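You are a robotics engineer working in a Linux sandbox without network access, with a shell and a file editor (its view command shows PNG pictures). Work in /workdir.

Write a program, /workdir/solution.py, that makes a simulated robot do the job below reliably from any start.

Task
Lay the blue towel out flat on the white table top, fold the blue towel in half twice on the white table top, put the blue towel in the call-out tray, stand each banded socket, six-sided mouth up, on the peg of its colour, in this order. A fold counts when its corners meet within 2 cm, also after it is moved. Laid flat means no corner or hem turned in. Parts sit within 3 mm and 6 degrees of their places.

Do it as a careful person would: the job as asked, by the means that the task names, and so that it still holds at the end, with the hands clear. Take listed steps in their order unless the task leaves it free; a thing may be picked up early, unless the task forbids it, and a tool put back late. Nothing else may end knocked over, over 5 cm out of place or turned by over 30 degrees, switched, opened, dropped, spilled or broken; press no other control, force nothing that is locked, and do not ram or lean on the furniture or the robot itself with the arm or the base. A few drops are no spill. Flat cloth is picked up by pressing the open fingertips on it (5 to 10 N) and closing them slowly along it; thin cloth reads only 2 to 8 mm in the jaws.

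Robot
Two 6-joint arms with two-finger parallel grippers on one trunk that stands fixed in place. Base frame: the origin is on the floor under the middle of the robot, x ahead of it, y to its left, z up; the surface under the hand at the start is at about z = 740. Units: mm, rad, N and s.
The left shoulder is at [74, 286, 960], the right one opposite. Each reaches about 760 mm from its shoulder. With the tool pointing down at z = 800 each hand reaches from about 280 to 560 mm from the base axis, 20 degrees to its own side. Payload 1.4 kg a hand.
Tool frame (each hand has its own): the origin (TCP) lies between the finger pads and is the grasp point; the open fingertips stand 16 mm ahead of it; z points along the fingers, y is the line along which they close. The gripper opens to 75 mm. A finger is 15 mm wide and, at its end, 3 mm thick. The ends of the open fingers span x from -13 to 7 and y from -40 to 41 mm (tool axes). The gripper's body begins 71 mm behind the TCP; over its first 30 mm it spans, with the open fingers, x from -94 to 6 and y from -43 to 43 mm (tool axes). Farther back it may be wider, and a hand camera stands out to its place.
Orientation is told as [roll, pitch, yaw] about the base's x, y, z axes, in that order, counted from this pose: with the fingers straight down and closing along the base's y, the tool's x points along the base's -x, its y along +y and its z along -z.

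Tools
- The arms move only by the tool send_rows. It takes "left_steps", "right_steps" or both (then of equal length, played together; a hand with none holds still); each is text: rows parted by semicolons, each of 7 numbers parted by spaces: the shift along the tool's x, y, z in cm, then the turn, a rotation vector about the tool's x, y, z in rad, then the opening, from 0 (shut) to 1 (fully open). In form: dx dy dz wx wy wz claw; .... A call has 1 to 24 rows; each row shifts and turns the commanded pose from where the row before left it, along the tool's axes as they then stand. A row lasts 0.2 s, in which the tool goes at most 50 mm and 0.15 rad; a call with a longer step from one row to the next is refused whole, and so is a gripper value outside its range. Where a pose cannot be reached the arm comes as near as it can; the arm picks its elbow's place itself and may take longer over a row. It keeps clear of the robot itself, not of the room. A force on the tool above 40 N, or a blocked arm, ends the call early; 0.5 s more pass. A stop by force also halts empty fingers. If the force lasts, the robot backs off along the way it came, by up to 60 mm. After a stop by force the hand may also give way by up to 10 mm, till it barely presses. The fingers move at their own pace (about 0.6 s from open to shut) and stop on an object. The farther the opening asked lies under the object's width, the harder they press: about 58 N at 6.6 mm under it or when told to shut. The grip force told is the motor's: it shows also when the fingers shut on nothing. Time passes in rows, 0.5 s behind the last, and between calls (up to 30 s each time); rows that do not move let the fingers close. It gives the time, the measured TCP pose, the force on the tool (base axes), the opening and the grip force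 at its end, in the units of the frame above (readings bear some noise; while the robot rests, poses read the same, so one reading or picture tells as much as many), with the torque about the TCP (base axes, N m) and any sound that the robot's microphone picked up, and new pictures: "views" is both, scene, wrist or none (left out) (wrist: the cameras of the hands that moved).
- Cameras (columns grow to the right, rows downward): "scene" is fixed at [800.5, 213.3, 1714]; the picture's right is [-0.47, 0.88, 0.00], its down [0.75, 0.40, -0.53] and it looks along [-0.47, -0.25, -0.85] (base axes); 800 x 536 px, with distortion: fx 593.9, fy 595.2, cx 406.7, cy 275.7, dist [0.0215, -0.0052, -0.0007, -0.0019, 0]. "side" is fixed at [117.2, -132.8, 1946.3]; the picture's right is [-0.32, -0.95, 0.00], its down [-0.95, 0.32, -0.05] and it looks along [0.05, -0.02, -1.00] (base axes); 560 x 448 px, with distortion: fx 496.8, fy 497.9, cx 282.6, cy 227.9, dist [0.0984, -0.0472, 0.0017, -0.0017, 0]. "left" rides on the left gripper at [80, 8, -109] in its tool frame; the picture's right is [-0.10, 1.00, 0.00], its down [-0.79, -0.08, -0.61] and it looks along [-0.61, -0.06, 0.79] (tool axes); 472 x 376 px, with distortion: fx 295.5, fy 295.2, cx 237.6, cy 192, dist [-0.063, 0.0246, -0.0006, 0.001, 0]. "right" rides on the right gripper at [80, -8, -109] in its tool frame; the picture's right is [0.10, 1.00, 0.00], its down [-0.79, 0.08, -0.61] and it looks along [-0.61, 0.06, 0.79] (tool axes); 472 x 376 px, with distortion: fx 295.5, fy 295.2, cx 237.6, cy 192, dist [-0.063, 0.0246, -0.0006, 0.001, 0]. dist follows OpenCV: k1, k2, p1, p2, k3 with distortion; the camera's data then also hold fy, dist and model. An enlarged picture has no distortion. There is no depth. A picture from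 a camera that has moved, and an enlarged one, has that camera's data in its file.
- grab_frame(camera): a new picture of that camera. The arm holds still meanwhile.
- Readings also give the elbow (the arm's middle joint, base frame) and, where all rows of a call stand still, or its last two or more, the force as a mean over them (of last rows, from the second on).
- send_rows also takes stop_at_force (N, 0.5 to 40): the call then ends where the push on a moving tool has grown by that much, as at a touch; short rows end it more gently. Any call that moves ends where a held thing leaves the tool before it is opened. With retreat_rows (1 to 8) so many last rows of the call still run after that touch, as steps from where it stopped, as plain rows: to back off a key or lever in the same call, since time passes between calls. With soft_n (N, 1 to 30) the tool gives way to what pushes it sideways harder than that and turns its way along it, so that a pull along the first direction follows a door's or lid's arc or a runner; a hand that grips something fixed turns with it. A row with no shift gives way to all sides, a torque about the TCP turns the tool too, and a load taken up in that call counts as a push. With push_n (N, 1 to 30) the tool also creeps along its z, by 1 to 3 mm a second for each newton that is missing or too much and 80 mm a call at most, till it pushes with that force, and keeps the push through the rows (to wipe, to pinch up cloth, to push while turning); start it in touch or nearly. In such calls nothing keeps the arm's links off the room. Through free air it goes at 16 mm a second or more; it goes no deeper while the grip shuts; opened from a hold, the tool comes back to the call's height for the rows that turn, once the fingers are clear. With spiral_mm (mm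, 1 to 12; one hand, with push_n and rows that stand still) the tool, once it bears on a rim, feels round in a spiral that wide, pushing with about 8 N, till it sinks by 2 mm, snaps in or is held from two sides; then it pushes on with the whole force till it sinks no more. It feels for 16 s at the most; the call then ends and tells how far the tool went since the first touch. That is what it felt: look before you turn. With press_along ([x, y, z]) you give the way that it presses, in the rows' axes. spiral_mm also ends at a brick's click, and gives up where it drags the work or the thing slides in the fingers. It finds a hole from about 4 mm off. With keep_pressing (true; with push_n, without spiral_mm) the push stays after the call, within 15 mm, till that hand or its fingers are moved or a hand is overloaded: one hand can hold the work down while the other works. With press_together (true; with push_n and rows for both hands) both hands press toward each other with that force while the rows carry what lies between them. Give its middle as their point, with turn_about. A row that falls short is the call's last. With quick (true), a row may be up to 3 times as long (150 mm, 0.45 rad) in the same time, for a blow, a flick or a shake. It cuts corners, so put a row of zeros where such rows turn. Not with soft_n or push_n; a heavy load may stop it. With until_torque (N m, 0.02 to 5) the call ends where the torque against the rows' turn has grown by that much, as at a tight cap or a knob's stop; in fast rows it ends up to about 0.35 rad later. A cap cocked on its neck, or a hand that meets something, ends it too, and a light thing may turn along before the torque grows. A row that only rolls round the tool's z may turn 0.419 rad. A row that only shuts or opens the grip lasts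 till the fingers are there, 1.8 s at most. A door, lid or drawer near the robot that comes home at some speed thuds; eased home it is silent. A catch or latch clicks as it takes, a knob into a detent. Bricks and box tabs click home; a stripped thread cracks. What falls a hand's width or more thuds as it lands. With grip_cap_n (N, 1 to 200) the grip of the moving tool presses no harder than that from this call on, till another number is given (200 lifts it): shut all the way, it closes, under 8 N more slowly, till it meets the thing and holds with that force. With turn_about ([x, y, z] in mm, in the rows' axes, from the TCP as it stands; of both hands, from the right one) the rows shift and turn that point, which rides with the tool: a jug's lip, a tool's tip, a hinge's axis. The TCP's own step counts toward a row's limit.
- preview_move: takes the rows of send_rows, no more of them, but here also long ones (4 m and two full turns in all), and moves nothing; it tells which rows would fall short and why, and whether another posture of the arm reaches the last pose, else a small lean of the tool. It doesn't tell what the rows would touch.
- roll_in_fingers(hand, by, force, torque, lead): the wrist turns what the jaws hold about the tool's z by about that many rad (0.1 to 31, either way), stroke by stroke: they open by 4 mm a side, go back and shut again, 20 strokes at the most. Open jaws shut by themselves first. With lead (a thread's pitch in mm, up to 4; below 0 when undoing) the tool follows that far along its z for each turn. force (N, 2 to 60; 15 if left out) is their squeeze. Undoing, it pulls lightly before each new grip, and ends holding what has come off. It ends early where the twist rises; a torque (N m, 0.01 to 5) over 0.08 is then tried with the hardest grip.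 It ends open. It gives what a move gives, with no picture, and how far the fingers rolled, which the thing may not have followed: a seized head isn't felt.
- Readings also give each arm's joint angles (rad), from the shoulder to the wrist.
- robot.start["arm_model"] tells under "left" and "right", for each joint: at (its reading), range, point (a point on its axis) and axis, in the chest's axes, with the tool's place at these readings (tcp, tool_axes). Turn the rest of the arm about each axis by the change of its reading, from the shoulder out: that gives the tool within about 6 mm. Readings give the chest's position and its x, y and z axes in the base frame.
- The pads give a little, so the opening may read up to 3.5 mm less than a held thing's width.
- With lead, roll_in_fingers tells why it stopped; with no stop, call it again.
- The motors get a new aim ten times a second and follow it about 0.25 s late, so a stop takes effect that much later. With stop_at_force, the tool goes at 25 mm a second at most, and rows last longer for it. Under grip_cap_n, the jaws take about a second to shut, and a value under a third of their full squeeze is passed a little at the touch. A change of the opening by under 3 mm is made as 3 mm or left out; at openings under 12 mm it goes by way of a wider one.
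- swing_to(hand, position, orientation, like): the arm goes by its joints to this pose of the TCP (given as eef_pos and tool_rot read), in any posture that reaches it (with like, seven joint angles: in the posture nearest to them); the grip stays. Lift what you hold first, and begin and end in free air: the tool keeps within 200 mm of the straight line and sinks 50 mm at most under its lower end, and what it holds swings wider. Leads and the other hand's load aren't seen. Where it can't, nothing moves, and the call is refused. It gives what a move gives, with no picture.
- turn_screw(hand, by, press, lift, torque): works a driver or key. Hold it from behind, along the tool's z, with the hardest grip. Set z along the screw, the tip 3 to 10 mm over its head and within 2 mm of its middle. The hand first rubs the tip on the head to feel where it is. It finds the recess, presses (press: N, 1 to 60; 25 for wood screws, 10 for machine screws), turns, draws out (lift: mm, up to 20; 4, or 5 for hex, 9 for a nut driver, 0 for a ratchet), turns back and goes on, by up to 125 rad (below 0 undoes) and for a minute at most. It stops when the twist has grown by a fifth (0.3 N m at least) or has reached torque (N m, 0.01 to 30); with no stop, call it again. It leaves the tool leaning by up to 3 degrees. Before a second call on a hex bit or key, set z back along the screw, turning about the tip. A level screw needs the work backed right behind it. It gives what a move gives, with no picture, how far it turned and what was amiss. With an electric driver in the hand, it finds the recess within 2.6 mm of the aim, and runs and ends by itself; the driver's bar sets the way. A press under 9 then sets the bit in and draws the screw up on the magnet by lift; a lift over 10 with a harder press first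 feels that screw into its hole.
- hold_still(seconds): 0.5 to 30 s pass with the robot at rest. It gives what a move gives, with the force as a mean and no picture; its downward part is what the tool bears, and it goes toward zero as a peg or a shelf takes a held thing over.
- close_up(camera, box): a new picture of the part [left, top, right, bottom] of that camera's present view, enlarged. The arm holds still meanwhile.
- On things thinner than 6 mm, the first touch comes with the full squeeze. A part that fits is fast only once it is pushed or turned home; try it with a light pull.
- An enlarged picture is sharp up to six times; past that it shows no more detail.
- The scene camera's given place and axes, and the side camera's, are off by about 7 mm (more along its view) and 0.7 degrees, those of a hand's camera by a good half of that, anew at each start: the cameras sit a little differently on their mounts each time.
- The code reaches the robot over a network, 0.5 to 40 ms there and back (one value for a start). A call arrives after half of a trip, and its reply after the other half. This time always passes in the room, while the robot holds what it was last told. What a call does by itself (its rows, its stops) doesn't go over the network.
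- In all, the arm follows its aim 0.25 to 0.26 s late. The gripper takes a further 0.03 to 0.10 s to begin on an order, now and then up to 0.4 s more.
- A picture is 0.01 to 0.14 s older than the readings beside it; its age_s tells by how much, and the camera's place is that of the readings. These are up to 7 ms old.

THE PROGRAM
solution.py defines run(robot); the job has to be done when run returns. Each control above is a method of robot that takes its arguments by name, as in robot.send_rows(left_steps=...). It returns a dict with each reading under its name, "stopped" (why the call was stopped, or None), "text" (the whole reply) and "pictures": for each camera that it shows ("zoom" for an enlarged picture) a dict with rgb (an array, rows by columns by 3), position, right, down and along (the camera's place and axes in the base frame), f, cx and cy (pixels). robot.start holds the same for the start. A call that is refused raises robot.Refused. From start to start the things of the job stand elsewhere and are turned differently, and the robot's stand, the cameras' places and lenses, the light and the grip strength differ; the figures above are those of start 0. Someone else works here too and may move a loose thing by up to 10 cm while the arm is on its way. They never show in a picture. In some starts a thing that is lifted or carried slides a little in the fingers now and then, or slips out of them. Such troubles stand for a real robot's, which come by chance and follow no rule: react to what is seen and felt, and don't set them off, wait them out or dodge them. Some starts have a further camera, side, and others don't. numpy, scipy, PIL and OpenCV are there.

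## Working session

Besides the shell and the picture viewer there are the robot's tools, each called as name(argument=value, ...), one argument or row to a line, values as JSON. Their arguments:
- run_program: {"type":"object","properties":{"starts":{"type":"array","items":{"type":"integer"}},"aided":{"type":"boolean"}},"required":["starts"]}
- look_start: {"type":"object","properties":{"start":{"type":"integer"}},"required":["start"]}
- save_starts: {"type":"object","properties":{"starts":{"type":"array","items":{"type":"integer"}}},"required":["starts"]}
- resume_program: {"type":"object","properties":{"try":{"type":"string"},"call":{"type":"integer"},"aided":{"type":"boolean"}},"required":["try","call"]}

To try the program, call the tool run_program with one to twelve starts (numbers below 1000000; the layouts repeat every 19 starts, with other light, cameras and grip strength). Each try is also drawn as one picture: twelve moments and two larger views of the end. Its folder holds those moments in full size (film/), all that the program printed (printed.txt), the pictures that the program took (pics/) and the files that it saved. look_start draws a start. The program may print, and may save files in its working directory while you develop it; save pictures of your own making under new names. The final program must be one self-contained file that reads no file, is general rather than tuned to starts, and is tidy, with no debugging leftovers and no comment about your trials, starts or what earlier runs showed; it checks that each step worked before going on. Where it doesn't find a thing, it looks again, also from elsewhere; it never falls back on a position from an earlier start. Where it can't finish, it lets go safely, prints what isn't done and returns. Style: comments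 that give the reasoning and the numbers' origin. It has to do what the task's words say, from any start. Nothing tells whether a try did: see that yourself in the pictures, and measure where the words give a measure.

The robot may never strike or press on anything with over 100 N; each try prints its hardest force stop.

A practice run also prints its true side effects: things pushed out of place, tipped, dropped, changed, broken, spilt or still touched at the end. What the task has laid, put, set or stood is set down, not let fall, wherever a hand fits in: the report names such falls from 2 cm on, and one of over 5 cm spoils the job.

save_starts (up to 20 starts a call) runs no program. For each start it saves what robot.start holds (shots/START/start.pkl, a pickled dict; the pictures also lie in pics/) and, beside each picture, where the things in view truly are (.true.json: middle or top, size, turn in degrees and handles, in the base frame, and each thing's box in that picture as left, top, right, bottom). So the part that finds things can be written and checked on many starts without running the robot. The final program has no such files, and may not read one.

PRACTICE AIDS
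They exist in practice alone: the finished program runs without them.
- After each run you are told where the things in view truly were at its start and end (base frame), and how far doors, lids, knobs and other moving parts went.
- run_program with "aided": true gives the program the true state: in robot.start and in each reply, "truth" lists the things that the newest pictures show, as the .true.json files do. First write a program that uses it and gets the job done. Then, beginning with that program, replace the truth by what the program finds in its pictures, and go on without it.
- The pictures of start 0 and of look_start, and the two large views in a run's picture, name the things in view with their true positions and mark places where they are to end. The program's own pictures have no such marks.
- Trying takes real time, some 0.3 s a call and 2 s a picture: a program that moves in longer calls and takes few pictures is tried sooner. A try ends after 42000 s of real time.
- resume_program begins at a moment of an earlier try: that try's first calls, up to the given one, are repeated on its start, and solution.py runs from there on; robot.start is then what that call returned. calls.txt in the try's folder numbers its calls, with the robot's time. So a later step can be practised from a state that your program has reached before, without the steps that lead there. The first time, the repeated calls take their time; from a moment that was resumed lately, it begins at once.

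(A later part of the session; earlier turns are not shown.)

```bash
cd /workdir; cat src/64_fold.py
```

```text
# ----------------------------------------------------------------------------------------------
# Planning the folds and the way into the tray
# ----------------------------------------------------------------------------------------------

PACKET_LONG, PACKET_WIDE = TOWEL_LONG / 2, TOWEL_SHORT / 2
END_INSET = 22.0  # from the short hems to the pinches of the first fold
DROP = (TOWEL_SHORT - PINCH_OPENING) / 2  # how far the halves hang under these pinches
# The right hand holds the first crease this far from the short hem, and reaches this far over it.
CREASE_GRIP = np.array([28.0, 24.0])
CREASE_LEAN = 0.3  # sets the hand askew on the crease, which later keeps it off the left hand
CORNER_GRIP = np.array([32.0, 22.0])  # the left hand holds the corners this far from the short and the long hems
EAR_SLOPE = 1.05  # of the short hem, as it hangs from the right hand
SCOOP_OPENING, SCOOP_DEEP = 55.0, 35.0
SCOOP_ASIDE = 35.0  # from the spine's middle toward the open side, so that the pull runs to the corners
TRAILER = 110.0  # from the grip on the spine to the middle of what drags on the table
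# What the cloth lets a hand's yaw, lean and share of roll be off, the least first.
LEEWAY = sorted(product(np.arange(-4, 5) * 0.15, np.arange(-4, 3) * 0.1, (0, 0.12, 0.25)), key=lambda off: np.abs(off) @ [1, 1, 1.6])


def face(yaw, lean, roll=0.0):
    """Like aim(), with the hand rolled about its fingers: at a quarter turn they close over and under the cloth."""
    return aim(yaw, lean) @ rot([0, 0, roll])


def scoop_axes(yaw, lean, facing, layers, opening):
    """Tilted so that the outer fingertip runs on the table while the inner one bears on the layers."""
    return trailing(aim(yaw, lean), facing, layers / max(opening, 11.5))


class Bed:
    """Where the folded towel lies: from the first crease's left end, `along` that crease and `out` to the hems."""

    def __init__(self, corner, along):
        self.corner, self.along, self.out = at_height(corner, TABLE_Z), along, np.cross(UP, along)

    def place(self, along, out, up=0.0):
        return self.corner + along * self.along + out * self.out + up * UP


class FoldPlans:
    """The hands' ways for a bed. Each plan comes with its strain: about the radians by which the arms'
    reach keeps the hands off their best poses, and infinity where there is no way."""

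    def __init__(self, shop):
        self.shop, self.rig = shop, shop.rig

    def best_bed(self):
        """The second fold needs both hands at the strip's left end. Only a strip that slants away
        from the chest leaves them the room."""
        shop, choices = self.shop, []
        for out, side, yaw in product(range(70, 140, 20), range(-100, 60, 20), np.radians([-85, -75, -65])):
            bed = Bed(shop.lane.place(out, side), toward(yaw))
            swept = np.array([bed.place(along, out) for along in np.linspace(-5, TOWEL_LONG + 5, 9) for out in (-5, 60, 120, 182)])
            if shop.gap(swept).min() > 12 and shop.edge.depth(swept).min() > 15:
                choices.append((self.landing(bed)[0], bed))
        best = (np.inf, None)
        for strain, bed in sorted(choices, key=lambda choice: choice[0]):
            for plan in (self.handover, self.first_fold, self.into_tray):
                strain += plan(bed)[0] if strain < best[0] else 0
            best = min(best, (strain, bed), key=lambda choice: choice[0])
        if best[1] is None:
            raise GiveUp('there is no place on the table where both hands can fold the towel')
        print('bed', '%.2f' % best[0], fmt(best[1].corner), '%.0f' % np.degrees(heading(best[1].along)), fmt([p(best[1])[0] for p in (self.landing, self.handover, self.first_fold, self.into_tray)], 2))
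        return best[1]

    def stances(self, hand, tip, yaw, lean, roll=0.0, count=1):
        """Strains and poses near the wanted one that the hand can take, the nearest first."""
        near = ((np.abs(off) @ [1, 1, 1.6], (tip, face(yaw + off[0], lean + off[1], roll * (1 - off[2])))) for off in LEEWAY if roll or not off[2])
        return list(islice((choice for choice in near if self.rig.room(hand, *choice[1]) > 0.05), count)) or [(np.inf, (tip, face(yaw, lean, roll)))]

    def side_by_side(self, lefts, rights):
        """Strain and poses of the two stances that keep the arms apart."""
        def strain(left, right):
            return left[0] + right[0] + max(ARM_GAP + 10 - self.rig.arm_gap({'left': left[1], 'right': right[1]}), 0) / 15

        right = min(rights, key=lambda right: strain(lefts[0], right))
        left = min(lefts, key=lambda left: strain(left, right))
        return strain(left, right), {'left': left[1], 'right': right[1]}

    def first_fold(self, bed, leans=(0.4, 0.3)):
        """Strain and poses that lower the hanging halves and draw them toward the robot, crease first.

        The fingers trail where the arm needs that for its reach.
        """
        paths, strain = {}, 0.0
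        for hand, along, lean in zip(HANDS, (END_INSET, TOWEL_LONG - END_INSET), leans):
            paths[hand], R = [], aim(heading(bed.along), lean)
            for out, up in ((190, DROP + 37), (186, DROP + 12), (136, DROP - 16), (36, 24), (16, SET_DOWN + 2)):
                tip = bed.place(along, out, up)
                trail = next((t for t in np.arange(0, 0.9, 0.1) if self.rig.room(hand, tip, trailing(R, -bed.out, t)) > 0.05), None)
                if trail is None:
                    return np.inf, None
                paths[hand].append((tip, trailing(R, -bed.out, trail)))
                strain += trail / 6
        return strain, paths

    def handover(self, bed):
        """Strain, the right hand's way up with the strip's end, and the left hand's pose at the hanging corners.

        On the way the right hand turns the short hem toward the left shoulder, as the left arm
        reaches the strip's middle only with its fingers pointing straight out.
        """
        best = (np.inf, None, None)
        for along in (PACKET_LONG, 200, 185, 170):
            top = bed.place(along, 30, 185)
            turned, held = self.stances('right', top, heading(SHOULDER['left'] - top) - 0.5, 0.6 + CREASE_LEAN)[0]
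            short, taken = self.at_corners(*self.ear(*held))
            best = min(best, (turned / 2 + short + (PACKET_LONG - along) / 60, held, taken), key=lambda choice: choice[0])
        if best[1] is None:
            return best
        # The cloth hangs straight down from a hand that rises as fast as it advances, and does not tug at the rest.
        start = TOWEL_LONG - CREASE_GRIP[0]
        way = [self.stances('right', bed.place(start - up + 8, CREASE_GRIP[1], up), heading(bed.out) + yaw, lean)[0]
               for up, yaw, lean in ((40, -1.3, 0.4), (90, -0.7, 0.6), (140, -0.1, 0.8))]
        return best[0] + max(strain for strain, _ in way) / 2, [pose for _, pose in way] + [best[1]], best[2]

    @staticmethod
    def ear(tip, R):
        """Where the two corners hang from the right fingers, and the way that the short hem runs there."""
        way = toward(yaw_of(R) + 0.1)
        hem = np.cos(EAR_SLOPE) * way - np.sin(EAR_SLOPE) * UP
        return tip + np.hypot(PACKET_WIDE - CREASE_GRIP[1], CREASE_GRIP[0]) * hem, hem

    def at_corners(self, corner, hem):
        """Strain and pose of the left hand with the hanging corners between its fingers."""
        long_hem = unit(hem * hem[2] - UP)
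        return self.stances('left', corner + CORNER_GRIP[0] * long_hem - CORNER_GRIP[1] * hem, heading(-hem), 1.2)[0]

    def carrying(self, bed, along, up, roll=1.0):
        """Strain and poses of both hands with the short hem between them, `along` from the strip's left end."""
        left = bed.place(along + CORNER_GRIP[0], PACKET_WIDE - CORNER_GRIP[1], up)
        right = bed.place(along + CREASE_GRIP[0], CREASE_GRIP[1], up + 8)
        return self.side_by_side(self.stances('left', left, heading(bed.along) - 0.2, 0.9, roll * np.pi / 2, 25),
                                 self.stances('right', right, heading(bed.out) + CREASE_LEAN, 0.9, -roll * np.pi / 2, 25))

    def landing(self, bed):
        return self.carrying(bed, 0, 12)

    def drag_way(self, bed):
        """The fingers' way with the spine, round in an arc and over the tray's near rim into the bay.

        The packet follows like a trailer. Lists the fingers' place and the packet's heading.
        """
        forward, step = self.shop.into_bay(), 10.0
        wall = at_height(self.shop.rail.place(BAY_CENTRE) - BAY_HALF[1] * forward + 28 * np.cross(UP, forward), TABLE_Z)
        tip, course = bed.place(PACKET_LONG - SCOOP_DEEP - 15, PACKET_WIDE / 2 + SCOOP_ASIDE), heading(bed.along)
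        tail, way, last = tip - TRAILER * bed.along, [], PACKET_LONG - SCOOP_DEEP + 22
        while (tip - wall) @ forward < last and len(way) < 150:
            ahead = wall + ((tip - wall) @ forward + 50) * forward
            turn = (heading(ahead - tip) - course + 2) % (2 * np.pi) - 2  # a U-turn goes round the far side
            course += np.clip(turn, -step / 60, step / 60)
            tip = tip + step * toward(course)
            tail = tip - TRAILER * unit(tip - tail)
            # The rim is 28 mm high, and the spine droops beside the fingers.
            up = np.interp((tip - wall) @ forward, [-110, -45, 20, 90, last - 20, last], [28, 48, 56, 52, 42, 26])
            way.append((tip + up * UP, heading(tip - tail)))
        return way[::-1][::4][::-1]

    def into_tray(self, bed):
        """Strain, hand, spot and yaw and lean for the scoop, and poses into the bay."""
        rig, shop, way, best = self.rig, self.shop, self.drag_way(bed), (np.inf, None, None, None)
        tails = np.array([tip - TRAILER * toward(course) for tip, course in way])
        crossing = np.abs(shop.rail.tray_gap(tails) - 60).argmin()
        strain = 4 * abs(wrap(way[crossing][1] - heading(shop.into_bay()))) + sum(dist(tails, place).min() < 115 for place in shop.sockets.values())
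        spot = bed.place(PACKET_LONG - SCOOP_DEEP + SCOOP_OPENING / 2, PACKET_WIDE / 2 + SCOOP_ASIDE)
        for hand, turn in product(HANDS, (-np.pi / 2, np.pi / 2)):
            yaw = heading(bed.along) + turn
            for lean in (0, 0.1, -0.1, 0.2, -0.2, 0.3, -0.3, 0.4, -0.4, 0.5, 0.6):
                first, last = (scoop_axes(yaw, lean, bed.along, 4, opening) for opening in (SCOOP_OPENING, 0))
                if min(rig.room(hand, spot, first), rig.room(hand, spot + 120 * UP, first), rig.room(hand, spot - 45 * bed.along, last)) > 0.06:
                    steps = [self.drawing(hand, tip, course, turn) for tip, course in way]
                    best = min(best, (strain + 2 * abs(lean) + max(off for off, _ in steps), hand, (spot, yaw, lean), [pose for _, pose in steps]),
                               key=lambda choice: choice[0])
                    break
        return best

    def drawing(self, hand, tip, course, turn):
        """Strain and pose of a hand that draws the packet. It leans outward and lags in its turn as its reach needs."""
        tipping = np.cross(unit(at_height(tip - SHOULDER[hand], 0)), UP)
        for lean, lag in sorted(product(np.arange(0, 1.25, 0.1), np.arange(0, 0.8, 0.15)), key=sum):
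            R = rot(tipping * lean) @ trailing(aim(course + turn - lag), toward(course), 0.3)
            if self.rig.room(hand, tip, R) > 0.05:
                return lean + lag, (tip, R)
        return np.inf, None


# ----------------------------------------------------------------------------------------------
# Folding the towel and putting it in the tray
# ----------------------------------------------------------------------------------------------

class Towel(Laying):
    def __init__(self, shop):
        super().__init__(shop)
        self.plans = FoldPlans(shop)
        self.along = shop.lane.side  # the way that the towel's long hems run

    def fold_into_tray(self):
        """Takes the towel from state to state. A step that has left it as it lay is tried again;
        if that does not help, or if a step has spoilt it, it is laid out anew."""
        steps = self.fold_lengthwise, self.fold_across, self.put_in_tray
        states = (lambda outline: all(self.good_hems(outline)),
                  lambda outline: self.is_folded(outline, TOWEL_LONG),
                  lambda outline: self.is_folded(outline, PACKET_LONG),
                  self.is_in_tray)
        outline, done, tries = self.lay_out(False), 0, 0
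        while done < len(steps):
            made = steps[done](outline)
            self.put_down()
            outline = self.survey()[0]
            print('STEP', done, made); fold_data(self, done + made)
            if made and states[done + 1](outline):
                done, tries = done + 1, 0
            elif tries < 2 and states[done](outline):
                tries += 1
            else:
                outline, done, tries = self.lay_out(True), 0, 0

    def fold_lengthwise(self, outline):
        """Both hands pinch the towel along its middle and lift it: the ridge becomes the crease,
        and the halves hang corner to corner. Then it is laid on the table again."""
        rig, bed = self.rig, self.plans.best_bed()
        box = outline.rectangle(self.lane.side)
        ends = np.array([box[0] + box[3], box[1] + box[2]]) / 2
        along = unit(ends[1] - ends[0])
        spots = ends + np.outer([END_INSET, -END_INSET], along)
        # A hand keeps one lean all the way, so as not to wring the crease.
        leans = [[lean for lean in np.arange(0, 0.81, 0.05) if all(rig.room(hand, spot + up * UP, aim(heading(along), lean)) > 0.06 for up in (0, 90))]
                 for hand, spot in zip(HANDS, spots)]
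        strain, leans = min(((self.plans.first_fold(bed, pair)[0] + sum(pair), pair) for pair in product(*leans)), default=(np.inf, None))
        print('fold1', strain, leans)
        grips = strain < np.inf and self.aim_at(outline, {hand: (spot, aim(heading(along), lean)) for hand, spot, lean in zip(HANDS, spots, leans)}, 100)
        if not (grips and self.close_on(grips)):
            return False
        if not self.carry({hand: [(at_height(rig.tip(hand), CLOTH_Z + DROP + 40), rig.axes(hand))] for hand in HANDS}, speed=100):
            return False
        spare = dist(*spots) - (TOWEL_LONG - 2 * END_INSET)
        paths = self.plans.first_fold(bed, leans)[1]
        paths['right'] = [(tip + spare * bed.along, R) for tip, R in paths['right']]
        if not self.carry(paths, speed=100):
            return False
        self.let_go(HANDS, -bed.out)
        self.middle, self.along = bed.place(TOWEL_LONG / 2, PACKET_WIDE / 2), bed.along
        return True

    def bed_of(self, outline):
        box = outline.rectangle(self.along)
        return Bed(box[0], unit(box[1] + box[2] - box[0] - box[3])), box

    def scoop(self, outline, hand, spot, yaw, lean, facing, layers, opening, follow):
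        """Takes all layers at a folded edge: the inner finger pins them while the outer one runs under them
        from the bare table. The hand follows the outer finger by the share `follow` of the jaws' stroke."""
        def motion(a, b):
            before, after = (scoop_axes(yaw, lean, facing, layers, gap) for gap in (a, b))
            return np.r_[follow * (b - a) * facing, rotvec(after @ before.T)]

        grip = self.aim_at(outline, {hand: (spot, scoop_axes(yaw, lean, facing, layers, opening))}, 120)
        return bool(grip) and self.close_on(grip, opening, 7.5, 2.0 * layers, motion=motion)

    def fold_across(self, outline):
        """The right hand lifts the strip's right end by the crease, the left hand takes the two corners
        that hang from it, and together they lay this end on the other one."""
        rig, plans = self.rig, self.plans
        bed, box = self.bed_of(outline)
        strain, way_up, _ = plans.handover(bed)
        print('fold2', fmt(bed.corner), '%.0f' % np.degrees(heading(bed.along)), fmt([strain, plans.landing(bed)[0]], 2))
        spot = box[1] - CREASE_GRIP[0] * bed.along + 7.5 * bed.out
        lean = next((lean for lean in np.arange(CREASE_LEAN, 0.65, 0.05)
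                     if all(rig.room('right', spot + up * UP, aim(heading(bed.along), lean)) > 0.08 for up in (0, 90))), None)
        if lean is None or strain + plans.landing(bed)[0] == np.inf:
            return False
        if not (self.scoop(outline, 'right', spot, heading(bed.along), lean, -bed.out, 3, 45.0, 0.5)
                and self.carry({'right': way_up}, speed=100, rest=3)):
            return False
        snap(self, 'up', bed)
        if not self.take_corners():
            return False
        snap(self, 'taken', bed)
        for along, up, roll in ((125, 145, 0.75), (60, 85, 1), (12, 38, 1), (0, 12, 1)):
            strain, poses = plans.carrying(bed, along, up, roll)
            print('carry', '%.2f' % strain, 'gap %.0f' % rig.arm_gap(poses))
            if not self.carry({hand: [pose] for hand, pose in poses.items()}, speed=100 if up > 50 else SLOW):
                return False
            snap(self, 'at%d' % up, bed)
        for hand in ('right', 'left'):
            self.slip_out(hand)
        self.middle = bed.place(PACKET_LONG / 2, PACKET_WIDE / 2)
        return True

    def take_corners(self):
        rig, plans = self.rig, self.plans
        strain, (tip, R) = plans.at_corners(*plans.ear(*rig.pose('right')))
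        rig.jaws['left'] = FULL_OPENING
        rig.move({'left': rig.way_to('left', tip - 80 * R[:, 2], R, TABLE_Z + 150)}, speed=240, rest=1)
        rig.look('left'); snap(self, 'before', None)
        rig.go('left', tip, R, speed=SLOW, rest=1)
        rig.look('left'); snap(self, 'astride', None)
        rig.set_jaws('left', [50, 25, 10, 0, 0])
        rig.look('left')
        return all(map(self.holds, HANDS))

    def slip_out(self, hand):
        """Opens the fingers a little, the lower one staying where it is, and draws them out from the layers."""
        rig, R = self.rig, self.rig.axes(hand)
        rig.jaws[hand] = 16.0
        rig.shift(hand, 6 * R[:, 1] * np.sign(R[2, 1]), rest=2)
        rig.shift(hand, -25 * R[:, 2] - 25 * unit(at_height(R[:, 2], 0)), speed=SLOW)
        rig.park([hand])

    def put_in_tray(self, outline):
        """Scoops up the packet's spine and draws it over the rim. The rest stays flat, so the layers keep their places.

        The hand follows by more than half of the jaws' stroke, as a taut top layer would be drawn off the others.
        """
        rig = self.rig
        self.shop.follow_tray()
        box = outline.rectangle(self.along)
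        along, forward = unit(box[1] + box[2] - box[0] - box[3]), self.shop.into_bay()
        strain, hand, grip, poses = self.plans.into_tray(Bed((box[1] + box[2]) / 2 - PACKET_LONG * along - PACKET_WIDE / 2 * np.cross(UP, along), along))
        print('into tray', hand, '%.2f' % strain)
        if not (hand and self.scoop(outline, hand, *grip, along, 4, SCOOP_OPENING, 0.7)):
            return False
        snap(self, 'scooped')
        if not self.carry({hand: poses}, speed=80):
            return False
        snap(self, 'dragged')
        R = rig.axes(hand)
        ahead = 25 * R[:, 1] * np.sign(R[:, 1] @ forward)
        rig.jaws[hand] = 50.0  # the outer finger makes way for the spine to unroll, and must not sink in doing so
        rig.shift(hand, at_height(ahead, abs(ahead[2])), speed=SLOW, rest=2)
        rig.shift(hand, 20 * UP - 50 * R[:, 2], speed=SLOW)
        self.middle, self.along = poses[-1][0] - 70 * forward, forward
        return True

    def is_folded(self, outline, length):
        """Layers that do not meet make the outline larger than the packet should be, or leave its corners blunt."""
        box = outline.rectangle(self.along)
        over = dist(box, np.roll(box, -1, 0)) - np.tile([length, TOWEL_SHORT / 2], 2)
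        blunt = dist(box[:, None], outline.rim).min(1)
        print('folded? over', fmt(over), 'blunt', fmt(blunt), 'area %.3f' % (outline.area / length / TOWEL_SHORT * 2))
        return np.abs(over).max() < 17 and blunt.max() < 18 and outline.area < 1.12 * length * TOWEL_SHORT / 2

    def is_in_tray(self, outline):
        self.shop.follow_tray()
        rail = self.shop.rail
        beyond = (np.abs(rail.local(outline.rim) - BAY_CENTRE)[:, :2] - BAY_HALF).max()
        print('beyond the bay %.0f' % beyond)
        return self.is_folded(outline, PACKET_LONG) and beyond < 8
```

```bash
cd /workdir; cat src/10_geometry.py src/30_rig.py
```

```text
from itertools import islice, product

import cv2
import numpy as np
from scipy import ndimage
from scipy.optimize import least_squares, linear_sum_assignment
from scipy.spatial.transform import Rotation

HANDS = ('left', 'right')
UP = np.array([0.0, 0.0, 1.0])
TABLE_Z = 740.0  # given in the task


# ----------------------------------------------------------------------------------------------
# Geometry and the arms' kinematics
# ----------------------------------------------------------------------------------------------

def rot(v):
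    """Rotation matrix of a rotation vector."""
    return cv2.Rodrigues(np.asarray(v, float))[0]


def rotvec(R):
    return Rotation.from_matrix(R).as_rotvec()


def unit(v):
    v = np.asarray(v, float)
    return v / max(np.linalg.norm(v), 1e-9)


def dist(a, b):
    """Distance on the table, heights left aside."""
    return np.hypot(*np.moveaxis(np.asarray(a, float)[..., :2] - np.asarray(b, float)[..., :2], -1, 0))


def at_height(p, z):
    p = np.asarray(p, float)
    return np.concatenate([p[..., :2], np.broadcast_to(np.asarray(z, float)[..., None], p.shape[:-1] + (1,))], -1)


def heading(v):
    return np.arctan2(v[1], v[0])


def toward(angle):
    return np.array([np.cos(angle), np.sin(angle), 0.0])


def wrap(angle):
    return (angle + np.pi) % (2 * np.pi) - np.pi


FINGERS_DOWN = np.diag([-1.0, 1.0, -1.0])


def aim(yaw, lean=0.0):
    """Tool axes with the fingers leaning from straight down toward `yaw`; the jaws close level."""
    return rot([0, 0, yaw]) @ rot([0, -lean, 0]) @ FINGERS_DOWN


def trailing(R, forward, angle):
    """Tool axes tilted so that the fingers point back against the way that the hand goes."""
    return rot(np.cross(UP, forward) * angle) @ R


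# Link lengths and joint ranges as robot.start["arm_model"] gives them. The joints are taken as
# base turn, shoulder, elbow, wrist pitch, wrist yaw and roll.
SHOULDER = {'left': np.array([60.0, 300.0, 960.0]), 'right': np.array([60.0, -300.0, 960.0])}
SHOULDER_OUT, UPPER_ARM, FOREARM, FOREARM_BEND, WRIST = 20.0, 264.0, 252.24, 0.2402, 74.0
WRIST_TO_TCP = np.array([43.6, 0.0, 166.5])
# The elbow is kept 0.25 rad from straight, which costs 4 mm of reach: a stretched arm cannot tell forces.
JOINT_LOW = np.array([-2.58, -1.535, FOREARM_BEND + 0.25, -1.535, -1.535, -2.059])
JOINT_HIGH = np.array([2.58, 2.059, 3.054, 1.535, 1.535, 2.059])


def chain(hand, q):
    """Places of shoulder, elbow, wrist pitch, wrist yaw and TCP, and the tool's axes."""
    R = rot([0, 0, q[0]])
    points = [SHOULDER[hand] + R[:, 0] * SHOULDER_OUT]
    for length, pitch in ((UPPER_ARM, q[1]), (FOREARM, q[1] + q[2] - FOREARM_BEND), (WRIST, q[1] + q[2] + q[3])):
        points.append(points[-1] + length * (np.sin(pitch) * R[:, 0] + np.cos(pitch) * UP))
    R = R @ rot([0, q[1] + q[2] + q[3], 0]) @ rot([-q[4], 0, 0]) @ rot([0, 0, q[5]])
    return np.array(points + [points[-1] + R @ WRIST_TO_TCP]), R


def joints_for(hand, p, R):
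    """Closed-form inverse of chain(), elbow up. Out of reach, the elbow comes out past its stop."""
    w = p - R @ WRIST_TO_TCP - SHOULDER[hand]
    turn = heading(w)
    out, side, z = toward(turn), toward(turn + np.pi / 2), R[:, 2]
    pitch = np.arctan2(z @ out, z[2]) % (2 * np.pi)
    r, h = w @ out - SHOULDER_OUT - WRIST * np.sin(pitch), w[2] - WRIST * np.cos(pitch)
    c = (r * r + h * h - UPPER_ARM ** 2 - FOREARM ** 2) / (2 * UPPER_ARM * FOREARM)
    bend = np.arccos(max(c, -1.0)) if c <= 1 else 1 - c
    shoulder = np.arctan2(r, h) - np.arctan2(FOREARM * np.sin(bend), UPPER_ARM + FOREARM * np.cos(bend))
    x0 = out * np.cos(pitch) - UP * np.sin(pitch)
    return np.array([turn, shoulder, bend + FOREARM_BEND, pitch - shoulder - bend - FOREARM_BEND,
                     np.arcsin(np.clip(z @ side, -1, 1)), np.arctan2(R[:, 0] @ np.cross(z, x0), R[:, 0] @ x0)])


class Arm:
    """Converts between what the motors read and where the hand truly is.

    The task says that the two differ by millimetres and 2 to 6 degrees. That is modelled by a zero
    error of each joint, sag of the three pitch joints in step with the hand's lever about them,
    a shift of the whole arm and an error of the camera's mount. `error` holds these 18 numbers.
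    """
    SPREAD = np.r_[0.02, 0.02, 0.02, 0.05, 0.05, 0.05,  # joint zeros, rad
                   0.02, 0.02, 0.02,                    # sag, rad per metre of lever
                   2.0, 2.0, 2.0,                       # shift, mm
                   3.0, 3.0, 4.0, 0.006, 0.006, 0.006]  # mount: "a good half" of 7 mm and 0.7 degrees
    USUAL = np.r_[np.zeros(6), 0.02, 0.02, 0.02, np.zeros(9)]

    def __init__(self, hand, start):
        self.hand = hand
        self.error = self.USUAL.copy()
        p, R = self.read(start)
        view = View(start['pictures'][hand])
        self.mount = R.T @ (view.p - p), R.T @ view.R

    def read(self, reply):
        return (np.array(reply[self.hand + '_eef_pos'], float),
                Rotation.from_euler('xyz', reply[self.hand + '_tool_rot']).as_matrix() @ FINGERS_DOWN)

    def joint_error(self, q, error):
        points, _ = chain(self.hand, q)
        levers = (points[4] - points[:3]) @ toward(q[0]) / 1000
        return error[:6] + np.r_[0, error[6:9] * levers, 0, 0]

    def true_pose(self, q, error=None):
        error = self.error if error is None else error
        points, R = chain(self.hand, q + self.joint_error(q, error))
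        return points[4] + error[9:12], R

    def motor_joints(self, p, R):
        q = joints_for(self.hand, p - self.error[9:12], R)
        return q - self.joint_error(q - self.error[:6], self.error)

    def room(self, p, R):
        """How far (rad) the nearest joint stays from its stop; below zero the pose is out of reach."""
        q = self.motor_joints(p, R)
        return min((q - JOINT_LOW).min(), (JOINT_HIGH - q).min())

    def camera_in_tool(self, error=None):
        error = self.error if error is None else error
        return self.mount[0] + error[12:15], rot(error[15:18]) @ self.mount[1]

    def camera_pose(self, q, error=None):
        p, R = self.true_pose(q, error)
        place, axes = self.camera_in_tool(error)
        return p + R @ place, R @ axes


# ----------------------------------------------------------------------------------------------
# Moving and looking, in the true frame
# ----------------------------------------------------------------------------------------------

class GiveUp(Exception):
    """The job cannot be carried on; the text says why."""


FULL_OPENING = 75.0
FINGER_END = np.array([-3.0, 0.0, 16.0])  # middle of the fingers' ends in the tool frame (task)
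FINGER_APEX = np.array([[6.0, -39.3, 16.0], [6.0, 39.3, 16.0]])  # the open fingers' corners nearest the camera
ROWS_PER_CALL = 24
ROW_TURN = 0.12  # rad a row, under the 0.15 allowed
CHEST = np.array([[-130.0, -430.0, 800.0], [165.0, 430.0, 860.0]])  # the plate that bears the arms, from pictures
# Points on the gripper's body (task), on the wrist behind it and on the camera's case, in the tool frame.
HAND_HULL = np.array([(x, y, z) for xs, ys, zs in (((-94, -44, 6), (-43, 0, 43), (-71, -101)), ((-85, 0), (-40, 40), (-140, -200)),
                                                   ((66, 97), (-24, 24), (-97, -125))) for x in xs for y in ys for z in zs], float)
OPEN_FINGERS = np.array([(-3, way * y, z) for way in (-1, 1) for y, z in ((41, 16), (46, -10), (50, -35))], float)
JAW_SLIDES = np.array([(x, y, z) for x in (-60, 0) for y in (-70, 70) for z in (-60, -100)], float)  # with the jaws open


def chest_gap(points):
    return np.linalg.norm(np.maximum(np.maximum(CHEST[0] - points, points - CHEST[1]), 0), axis=-1)


def yaw_of(R):
    return heading(np.cross(R[:, 1], UP))


def hull(tip, R, points=HAND_HULL):
    return tip + (points - FINGER_END) @ R.T


def pose_between(a, b, share):
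    return a[0] + share * (b[0] - a[0]), a[1] @ rot(share * rotvec(a[1].T @ b[1]))


def row_share(a, b):
    """How much of a row's 50 mm and 0.15 rad a step takes."""
    return max(np.linalg.norm(b[0] - a[0]) / 49, np.linalg.norm(rotvec(a[1].T @ b[1])) / 0.147)


class Rig:
    """The robot with calibrated poses. A hand's pose is (place of the fingers' end, tool axes)."""

    def __init__(self, robot):
        self.robot = robot
        self.reply = robot.start
        self.arms = {hand: Arm(hand, robot.start) for hand in HANDS}
        self.fixed = {name: View(picture) for name, picture in robot.start['pictures'].items() if name not in HANDS}
        self.lenses = {name: View(picture) for name, picture in robot.start['pictures'].items()}
        self.jaws = {hand: FULL_OPENING for hand in HANDS}
        self.ground = lambda points: TABLE_Z  # height of what stands under the points, once that is known
        self.at_rest = True

    def call(self, control, **arguments):
        reply = getattr(self.robot, control)(**arguments)
        if 'left_eef_pos' in reply:
            self.reply = reply
        return reply

    def joints(self, hand):
        return joints_for(hand, *self.arms[hand].read(self.reply))

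    def pose(self, hand):
        p, R = self.arms[hand].true_pose(self.joints(hand))
        return p + R @ FINGER_END, R

    def tip(self, hand):
        return self.pose(hand)[0]

    def axes(self, hand):
        return self.pose(hand)[1]

    def opening(self, hand):
        return self.reply[hand + '_opening']

    def joints_at(self, hand, tip, R):
        return self.arms[hand].motor_joints(tip - R @ FINGER_END, R)

    def room(self, hand, tip, R):
        """How freely the hand takes the pose: rad to a joint's stop, with 100 mm to chest or table counted as 1."""
        joints = self.arms[hand].room(tip - R @ FINGER_END, R)
        if joints < 0:
            return joints
        points = hull(tip, R)
        mast = dist(tip - 257 * R[:, 2], [0, 0]) - 130  # the wrist must stay off the post between the shoulders
        shoulder = min(dist(part[part[:, 2] < 1050], SHOULDER[hand]).min(initial=200) - least  # and the hand off its arm's foot
                       for part, least in ((points, 70), (hull(tip, R, JAW_SLIDES), 97)))
        gap = min(chest_gap(np.vstack([points, hull(tip, R, OPEN_FINGERS)])).min(), (points[:, 2] - self.ground(points)).min(), mast, shoulder)
        return min(joints, gap / 100)

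    def body(self, hand, tip, R):
        """Points all along the arm and round the hand."""
        points, _ = chain(hand, self.joints_at(hand, tip, R))
        return np.vstack([np.linspace(a, b, 5) for a, b in zip(points, points[1:])] + [hull(tip, R)])

    def arm_gap(self, poses):
        """Between the two arms. Under some 45 mm the robot holds them back, and does not tell."""
        left, right = (self.body(hand, *(poses.get(hand) or self.pose(hand))) for hand in HANDS)
        return np.linalg.norm(left[:, None] - right, axis=-1).min()

    def leg(self, hand, begin, end, count):
        """Motor joints along a straight line, or along an even joint move if the line leaves the reach."""
        parts = np.arange(1, count + 1) / count
        line = np.array([self.joints_at(hand, *pose_between(begin, end, share)) for share in parts])
        first = self.joints_at(hand, *begin)
        jumps = np.abs(np.diff(np.vstack([first, line]), axis=0)).max()
        if (line > JOINT_LOW).all() and (line < JOINT_HIGH).all() and jumps < 0.5:
            return line
        return first + parts[:, None] * (np.clip(line[-1], JOINT_LOW + 0.02, JOINT_HIGH - 0.02) - first)

    def move(self, paths, speed=200.0, rest=0, **options):
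        """Leads the hands through their poses together, at `speed` mm a second at most.

        Each move starts from the measured pose, so what the soft joints fell short of before is
        made good. Returns the last reply; its "stopped" tells if the move ended early.
        """
        paths = {hand: [self.pose(hand)] + [self.within_reach(hand, *pose, margin=0.0) for pose in path] for hand, path in paths.items()}
        poses = {hand: [self.arms[hand].read(self.reply)] for hand in paths}
        for k in range(1, max(map(len, paths.values()))):
            ends = {hand: (path[min(k - 1, len(path) - 1)], path[min(k, len(path) - 1)]) for hand, path in paths.items()}
            count, over = 1, max(max(np.linalg.norm(b[0] - a[0]) / (0.2 * speed),
                                     np.linalg.norm(rotvec(a[1].T @ b[1])) / ROW_TURN) for a, b in ends.values())
            for _ in range(4):  # where the joints lead, the hand goes farther than the straight line
                count = int(np.clip(np.ceil(count * over), 1, 100))
                legs = {hand: [(points[4], R) for points, R in (chain(hand, q) for q in self.leg(hand, *ends[hand], count))]
                        for hand in paths}
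                over = max(row_share(a, b) for hand in paths for a, b in zip(poses[hand][-1:] + legs[hand], legs[hand]))
                if over <= 1:
                    break
            for step in range(count):
                parts = int(np.ceil(max(row_share(poses[hand][-1], legs[hand][step]) for hand in paths) + 1e-6))
                for hand in paths:
                    poses[hand] += [pose_between(poses[hand][-1], legs[hand][step], (part + 1) / parts) for part in range(parts)]
        rows = {hand: [np.r_[a[1].T @ (b[0] - a[0]) / 10, rotvec(a[1].T @ b[1]), self.jaws[hand] / FULL_OPENING]
                       for a, b in zip(chain_, chain_[1:] + chain_[-1:] * rest)] for hand, chain_ in poses.items()}
        return self.send(rows, **options)

    def send(self, rows, **options):
        count, self.at_rest = len(next(iter(rows.values()))), False
        for first in range(0, count, ROWS_PER_CALL):
            steps = {hand + '_steps': ';'.join(' '.join('%.5f' % v for v in (*row[:6], np.clip(row[6], 0, 1)))
                                                for row in part[first:first + ROWS_PER_CALL])
                     for hand, part in rows.items()}
            reply = self.call('send_rows', **steps, **options)
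            if reply['stopped']:
                break
        return reply

    def go(self, hand, tip, R=None, **options):
        return self.move({hand: [(np.asarray(tip, float), self.axes(hand) if R is None else R)]}, **options)

    def shift(self, hands, by, **options):
        hands = [hands] if isinstance(hands, str) else hands
        return self.move({hand: [(self.tip(hand) + by, self.axes(hand))] for hand in hands}, **options)

    def set_jaws(self, hands, openings, **options):
        """One row for each opening (mm) while the hands stand still."""
        hands = [hands] if isinstance(hands, str) else hands
        self.jaws.update({hand: openings[-1] for hand in hands})
        return self.send({hand: [np.r_[np.zeros(6), o / FULL_OPENING] for o in openings] for hand in hands}, **options)

    def camera_pose(self, name):
        if name in HANDS:
            return self.arms[name].camera_pose(self.joints(name))
        return self.fixed[name].p, self.fixed[name].R

    def steady(self, name):
        """A picture is older than the readings, so a hand's camera must be at rest for its pose to be known."""
        if name in HANDS and not self.at_rest:
            self.call('hold_still', seconds=0.5)
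            self.at_rest = True

    def look(self, name):
        self.steady(name)
        picture = self.call('grab_frame', camera=name)['pictures'][name]
        return View(picture, *self.camera_pose(name))

    def outlook(self, name):
        """The camera's present pose and lens, without taking a picture."""
        return View(self.lenses[name].picture, *self.camera_pose(name))

    def look_at(self, name, points):
        """An enlarged picture that just holds the points, as far as the camera covers them."""
        self.steady(name)
        whole = self.outlook(name)
        uv = np.clip(whole.pixels(points).reshape(-1, 2), 0, whole.size)
        share = np.clip((np.ptp(uv, axis=0) / whole.size).max(), 1 / 6, 1)  # sharp up to six times (task)
        half = share * whole.size / 2
        middle = np.clip((uv.min(0) + uv.max(0)) / 2, half, whole.size - half)
        box = [int(v) for v in np.r_[middle - half, middle + half]]
        picture = self.call('close_up', camera=name, box=box)['pictures']['zoom']
        return View(picture, *self.camera_pose(name))

    def parked(self, hand):
        """Swung out to its own side, a hand hides nothing of the table from the fixed cameras."""
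        yaw = 1.6 if hand == 'left' else -1.6
        return at_height(SHOULDER[hand] + 260 * toward(yaw), 950), aim(yaw)

    def park(self, hands=HANDS):
        """Parks the hands together, and one by one if they stop each other."""
        for group in [hands] + [[hand] for hand in hands] * 2:
            away = [hand for hand in group if np.linalg.norm(self.tip(hand) - self.parked(hand)[0]) > 30]
            if away:
                self.jaws.update({hand: FULL_OPENING for hand in away})
                self.move({hand: self.way_to(hand, *self.parked(hand)) for hand in away}, speed=240)

    def way_to(self, hand, tip, R, over=TABLE_Z + 130):
        """Poses that rise, travel and sink. The default height clears even the crumpled towel.

        The travel keeps on an arc round the shoulder, as a straight line could cut the chest.
        """
        now, R0 = self.pose(hand)
        way = []
        if now[2] < over - 15:
            way.append(self.within_reach(hand, at_height(now, over), R0))
        a, b = now - SHOULDER[hand], tip - SHOULDER[hand]
        if abs(wrap(heading(b) - heading(a))) > 0.9:
            q = (self.joints_at(hand, *(way[-1] if way else (now, R0)))
                 + self.joints_at(hand, *self.within_reach(hand, at_height(tip, max(over, tip[2])), R))) / 2
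            p, middle = self.arms[hand].true_pose(q)
            p = p + middle @ FINGER_END
            way.append(self.within_reach(hand, at_height(p, max(p[2], over)), middle))
        if tip[2] < over - 15:
            way.append(self.within_reach(hand, at_height(tip, over), R))
        return way + [(tip, R)]

    def within_reach(self, hand, tip, R, margin=0.08):
        """The pose itself, or one with the fingers leaning outward, then raised, then drawn in, as little as needed."""
        outward = unit(at_height(tip - SHOULDER[hand], 0))
        for short in (0, 25, 50, 100):
            for rise in range(0, 100, 12):
                for lean in np.arange(0, 1.5, 0.05):
                    pose = tip + rise * UP - short * outward, rot(np.cross(outward, UP) * lean) @ R
                    if self.room(hand, *pose) > margin:
                        return pose
        return tip, R

    def reached(self, hand, tip):
        return np.linalg.norm(self.tip(hand) - tip) < 15  # the soft joints rest up to a centimetre off (task)

    def clear_of_fingers(self, hand, view, points):
        """Which points the hand's camera sees past its open fingers."""
        place, axes = self.arms[hand].camera_in_tool()
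        sight = (points - view.p) @ view.R @ axes.T
        # Where the sight lines pass the fingers' face that is turned to the camera.
        _, y, z = np.moveaxis(place + sight * ((FINGER_APEX[0, 0] - place[0]) / np.minimum(sight[..., :1], -1e-3)), -1, 0)
        return view.shows(points) & ((z > 24) | ((np.abs(y) < 32) & (z > -30)))

    def carry_poses(self, hand, points, yaw):
        """Poses through the points with one yaw, as near to the wanted one as the arm allows."""
        best = (np.inf, None)
        for turn in sorted(np.arange(-3.0, 3.1, 0.2), key=abs):
            poses = [self.within_reach(hand, point, aim(yaw + turn)) for point in points]
            miss = max(np.linalg.norm(pose[0] - point) + 1000 * (self.room(hand, *pose) < 0.05) for pose, point in zip(poses, points))
            best = min(best, (miss + 25 * abs(turn), poses), key=lambda choice: choice[0])
            if best[0] <= 25 * abs(turn) + 5:
                break
        return best[1]

    def least_lean(self, hand, points, yaw):
        """The least lean with which level jaws reach all the points, or None."""
        for lean in list(np.arange(0, 0.85, 0.05)) + [-0.1, -0.2, -0.3]:
            if all(self.room(hand, point, aim(yaw, lean)) > 0.06 for point in points):
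                return lean
        return None
```

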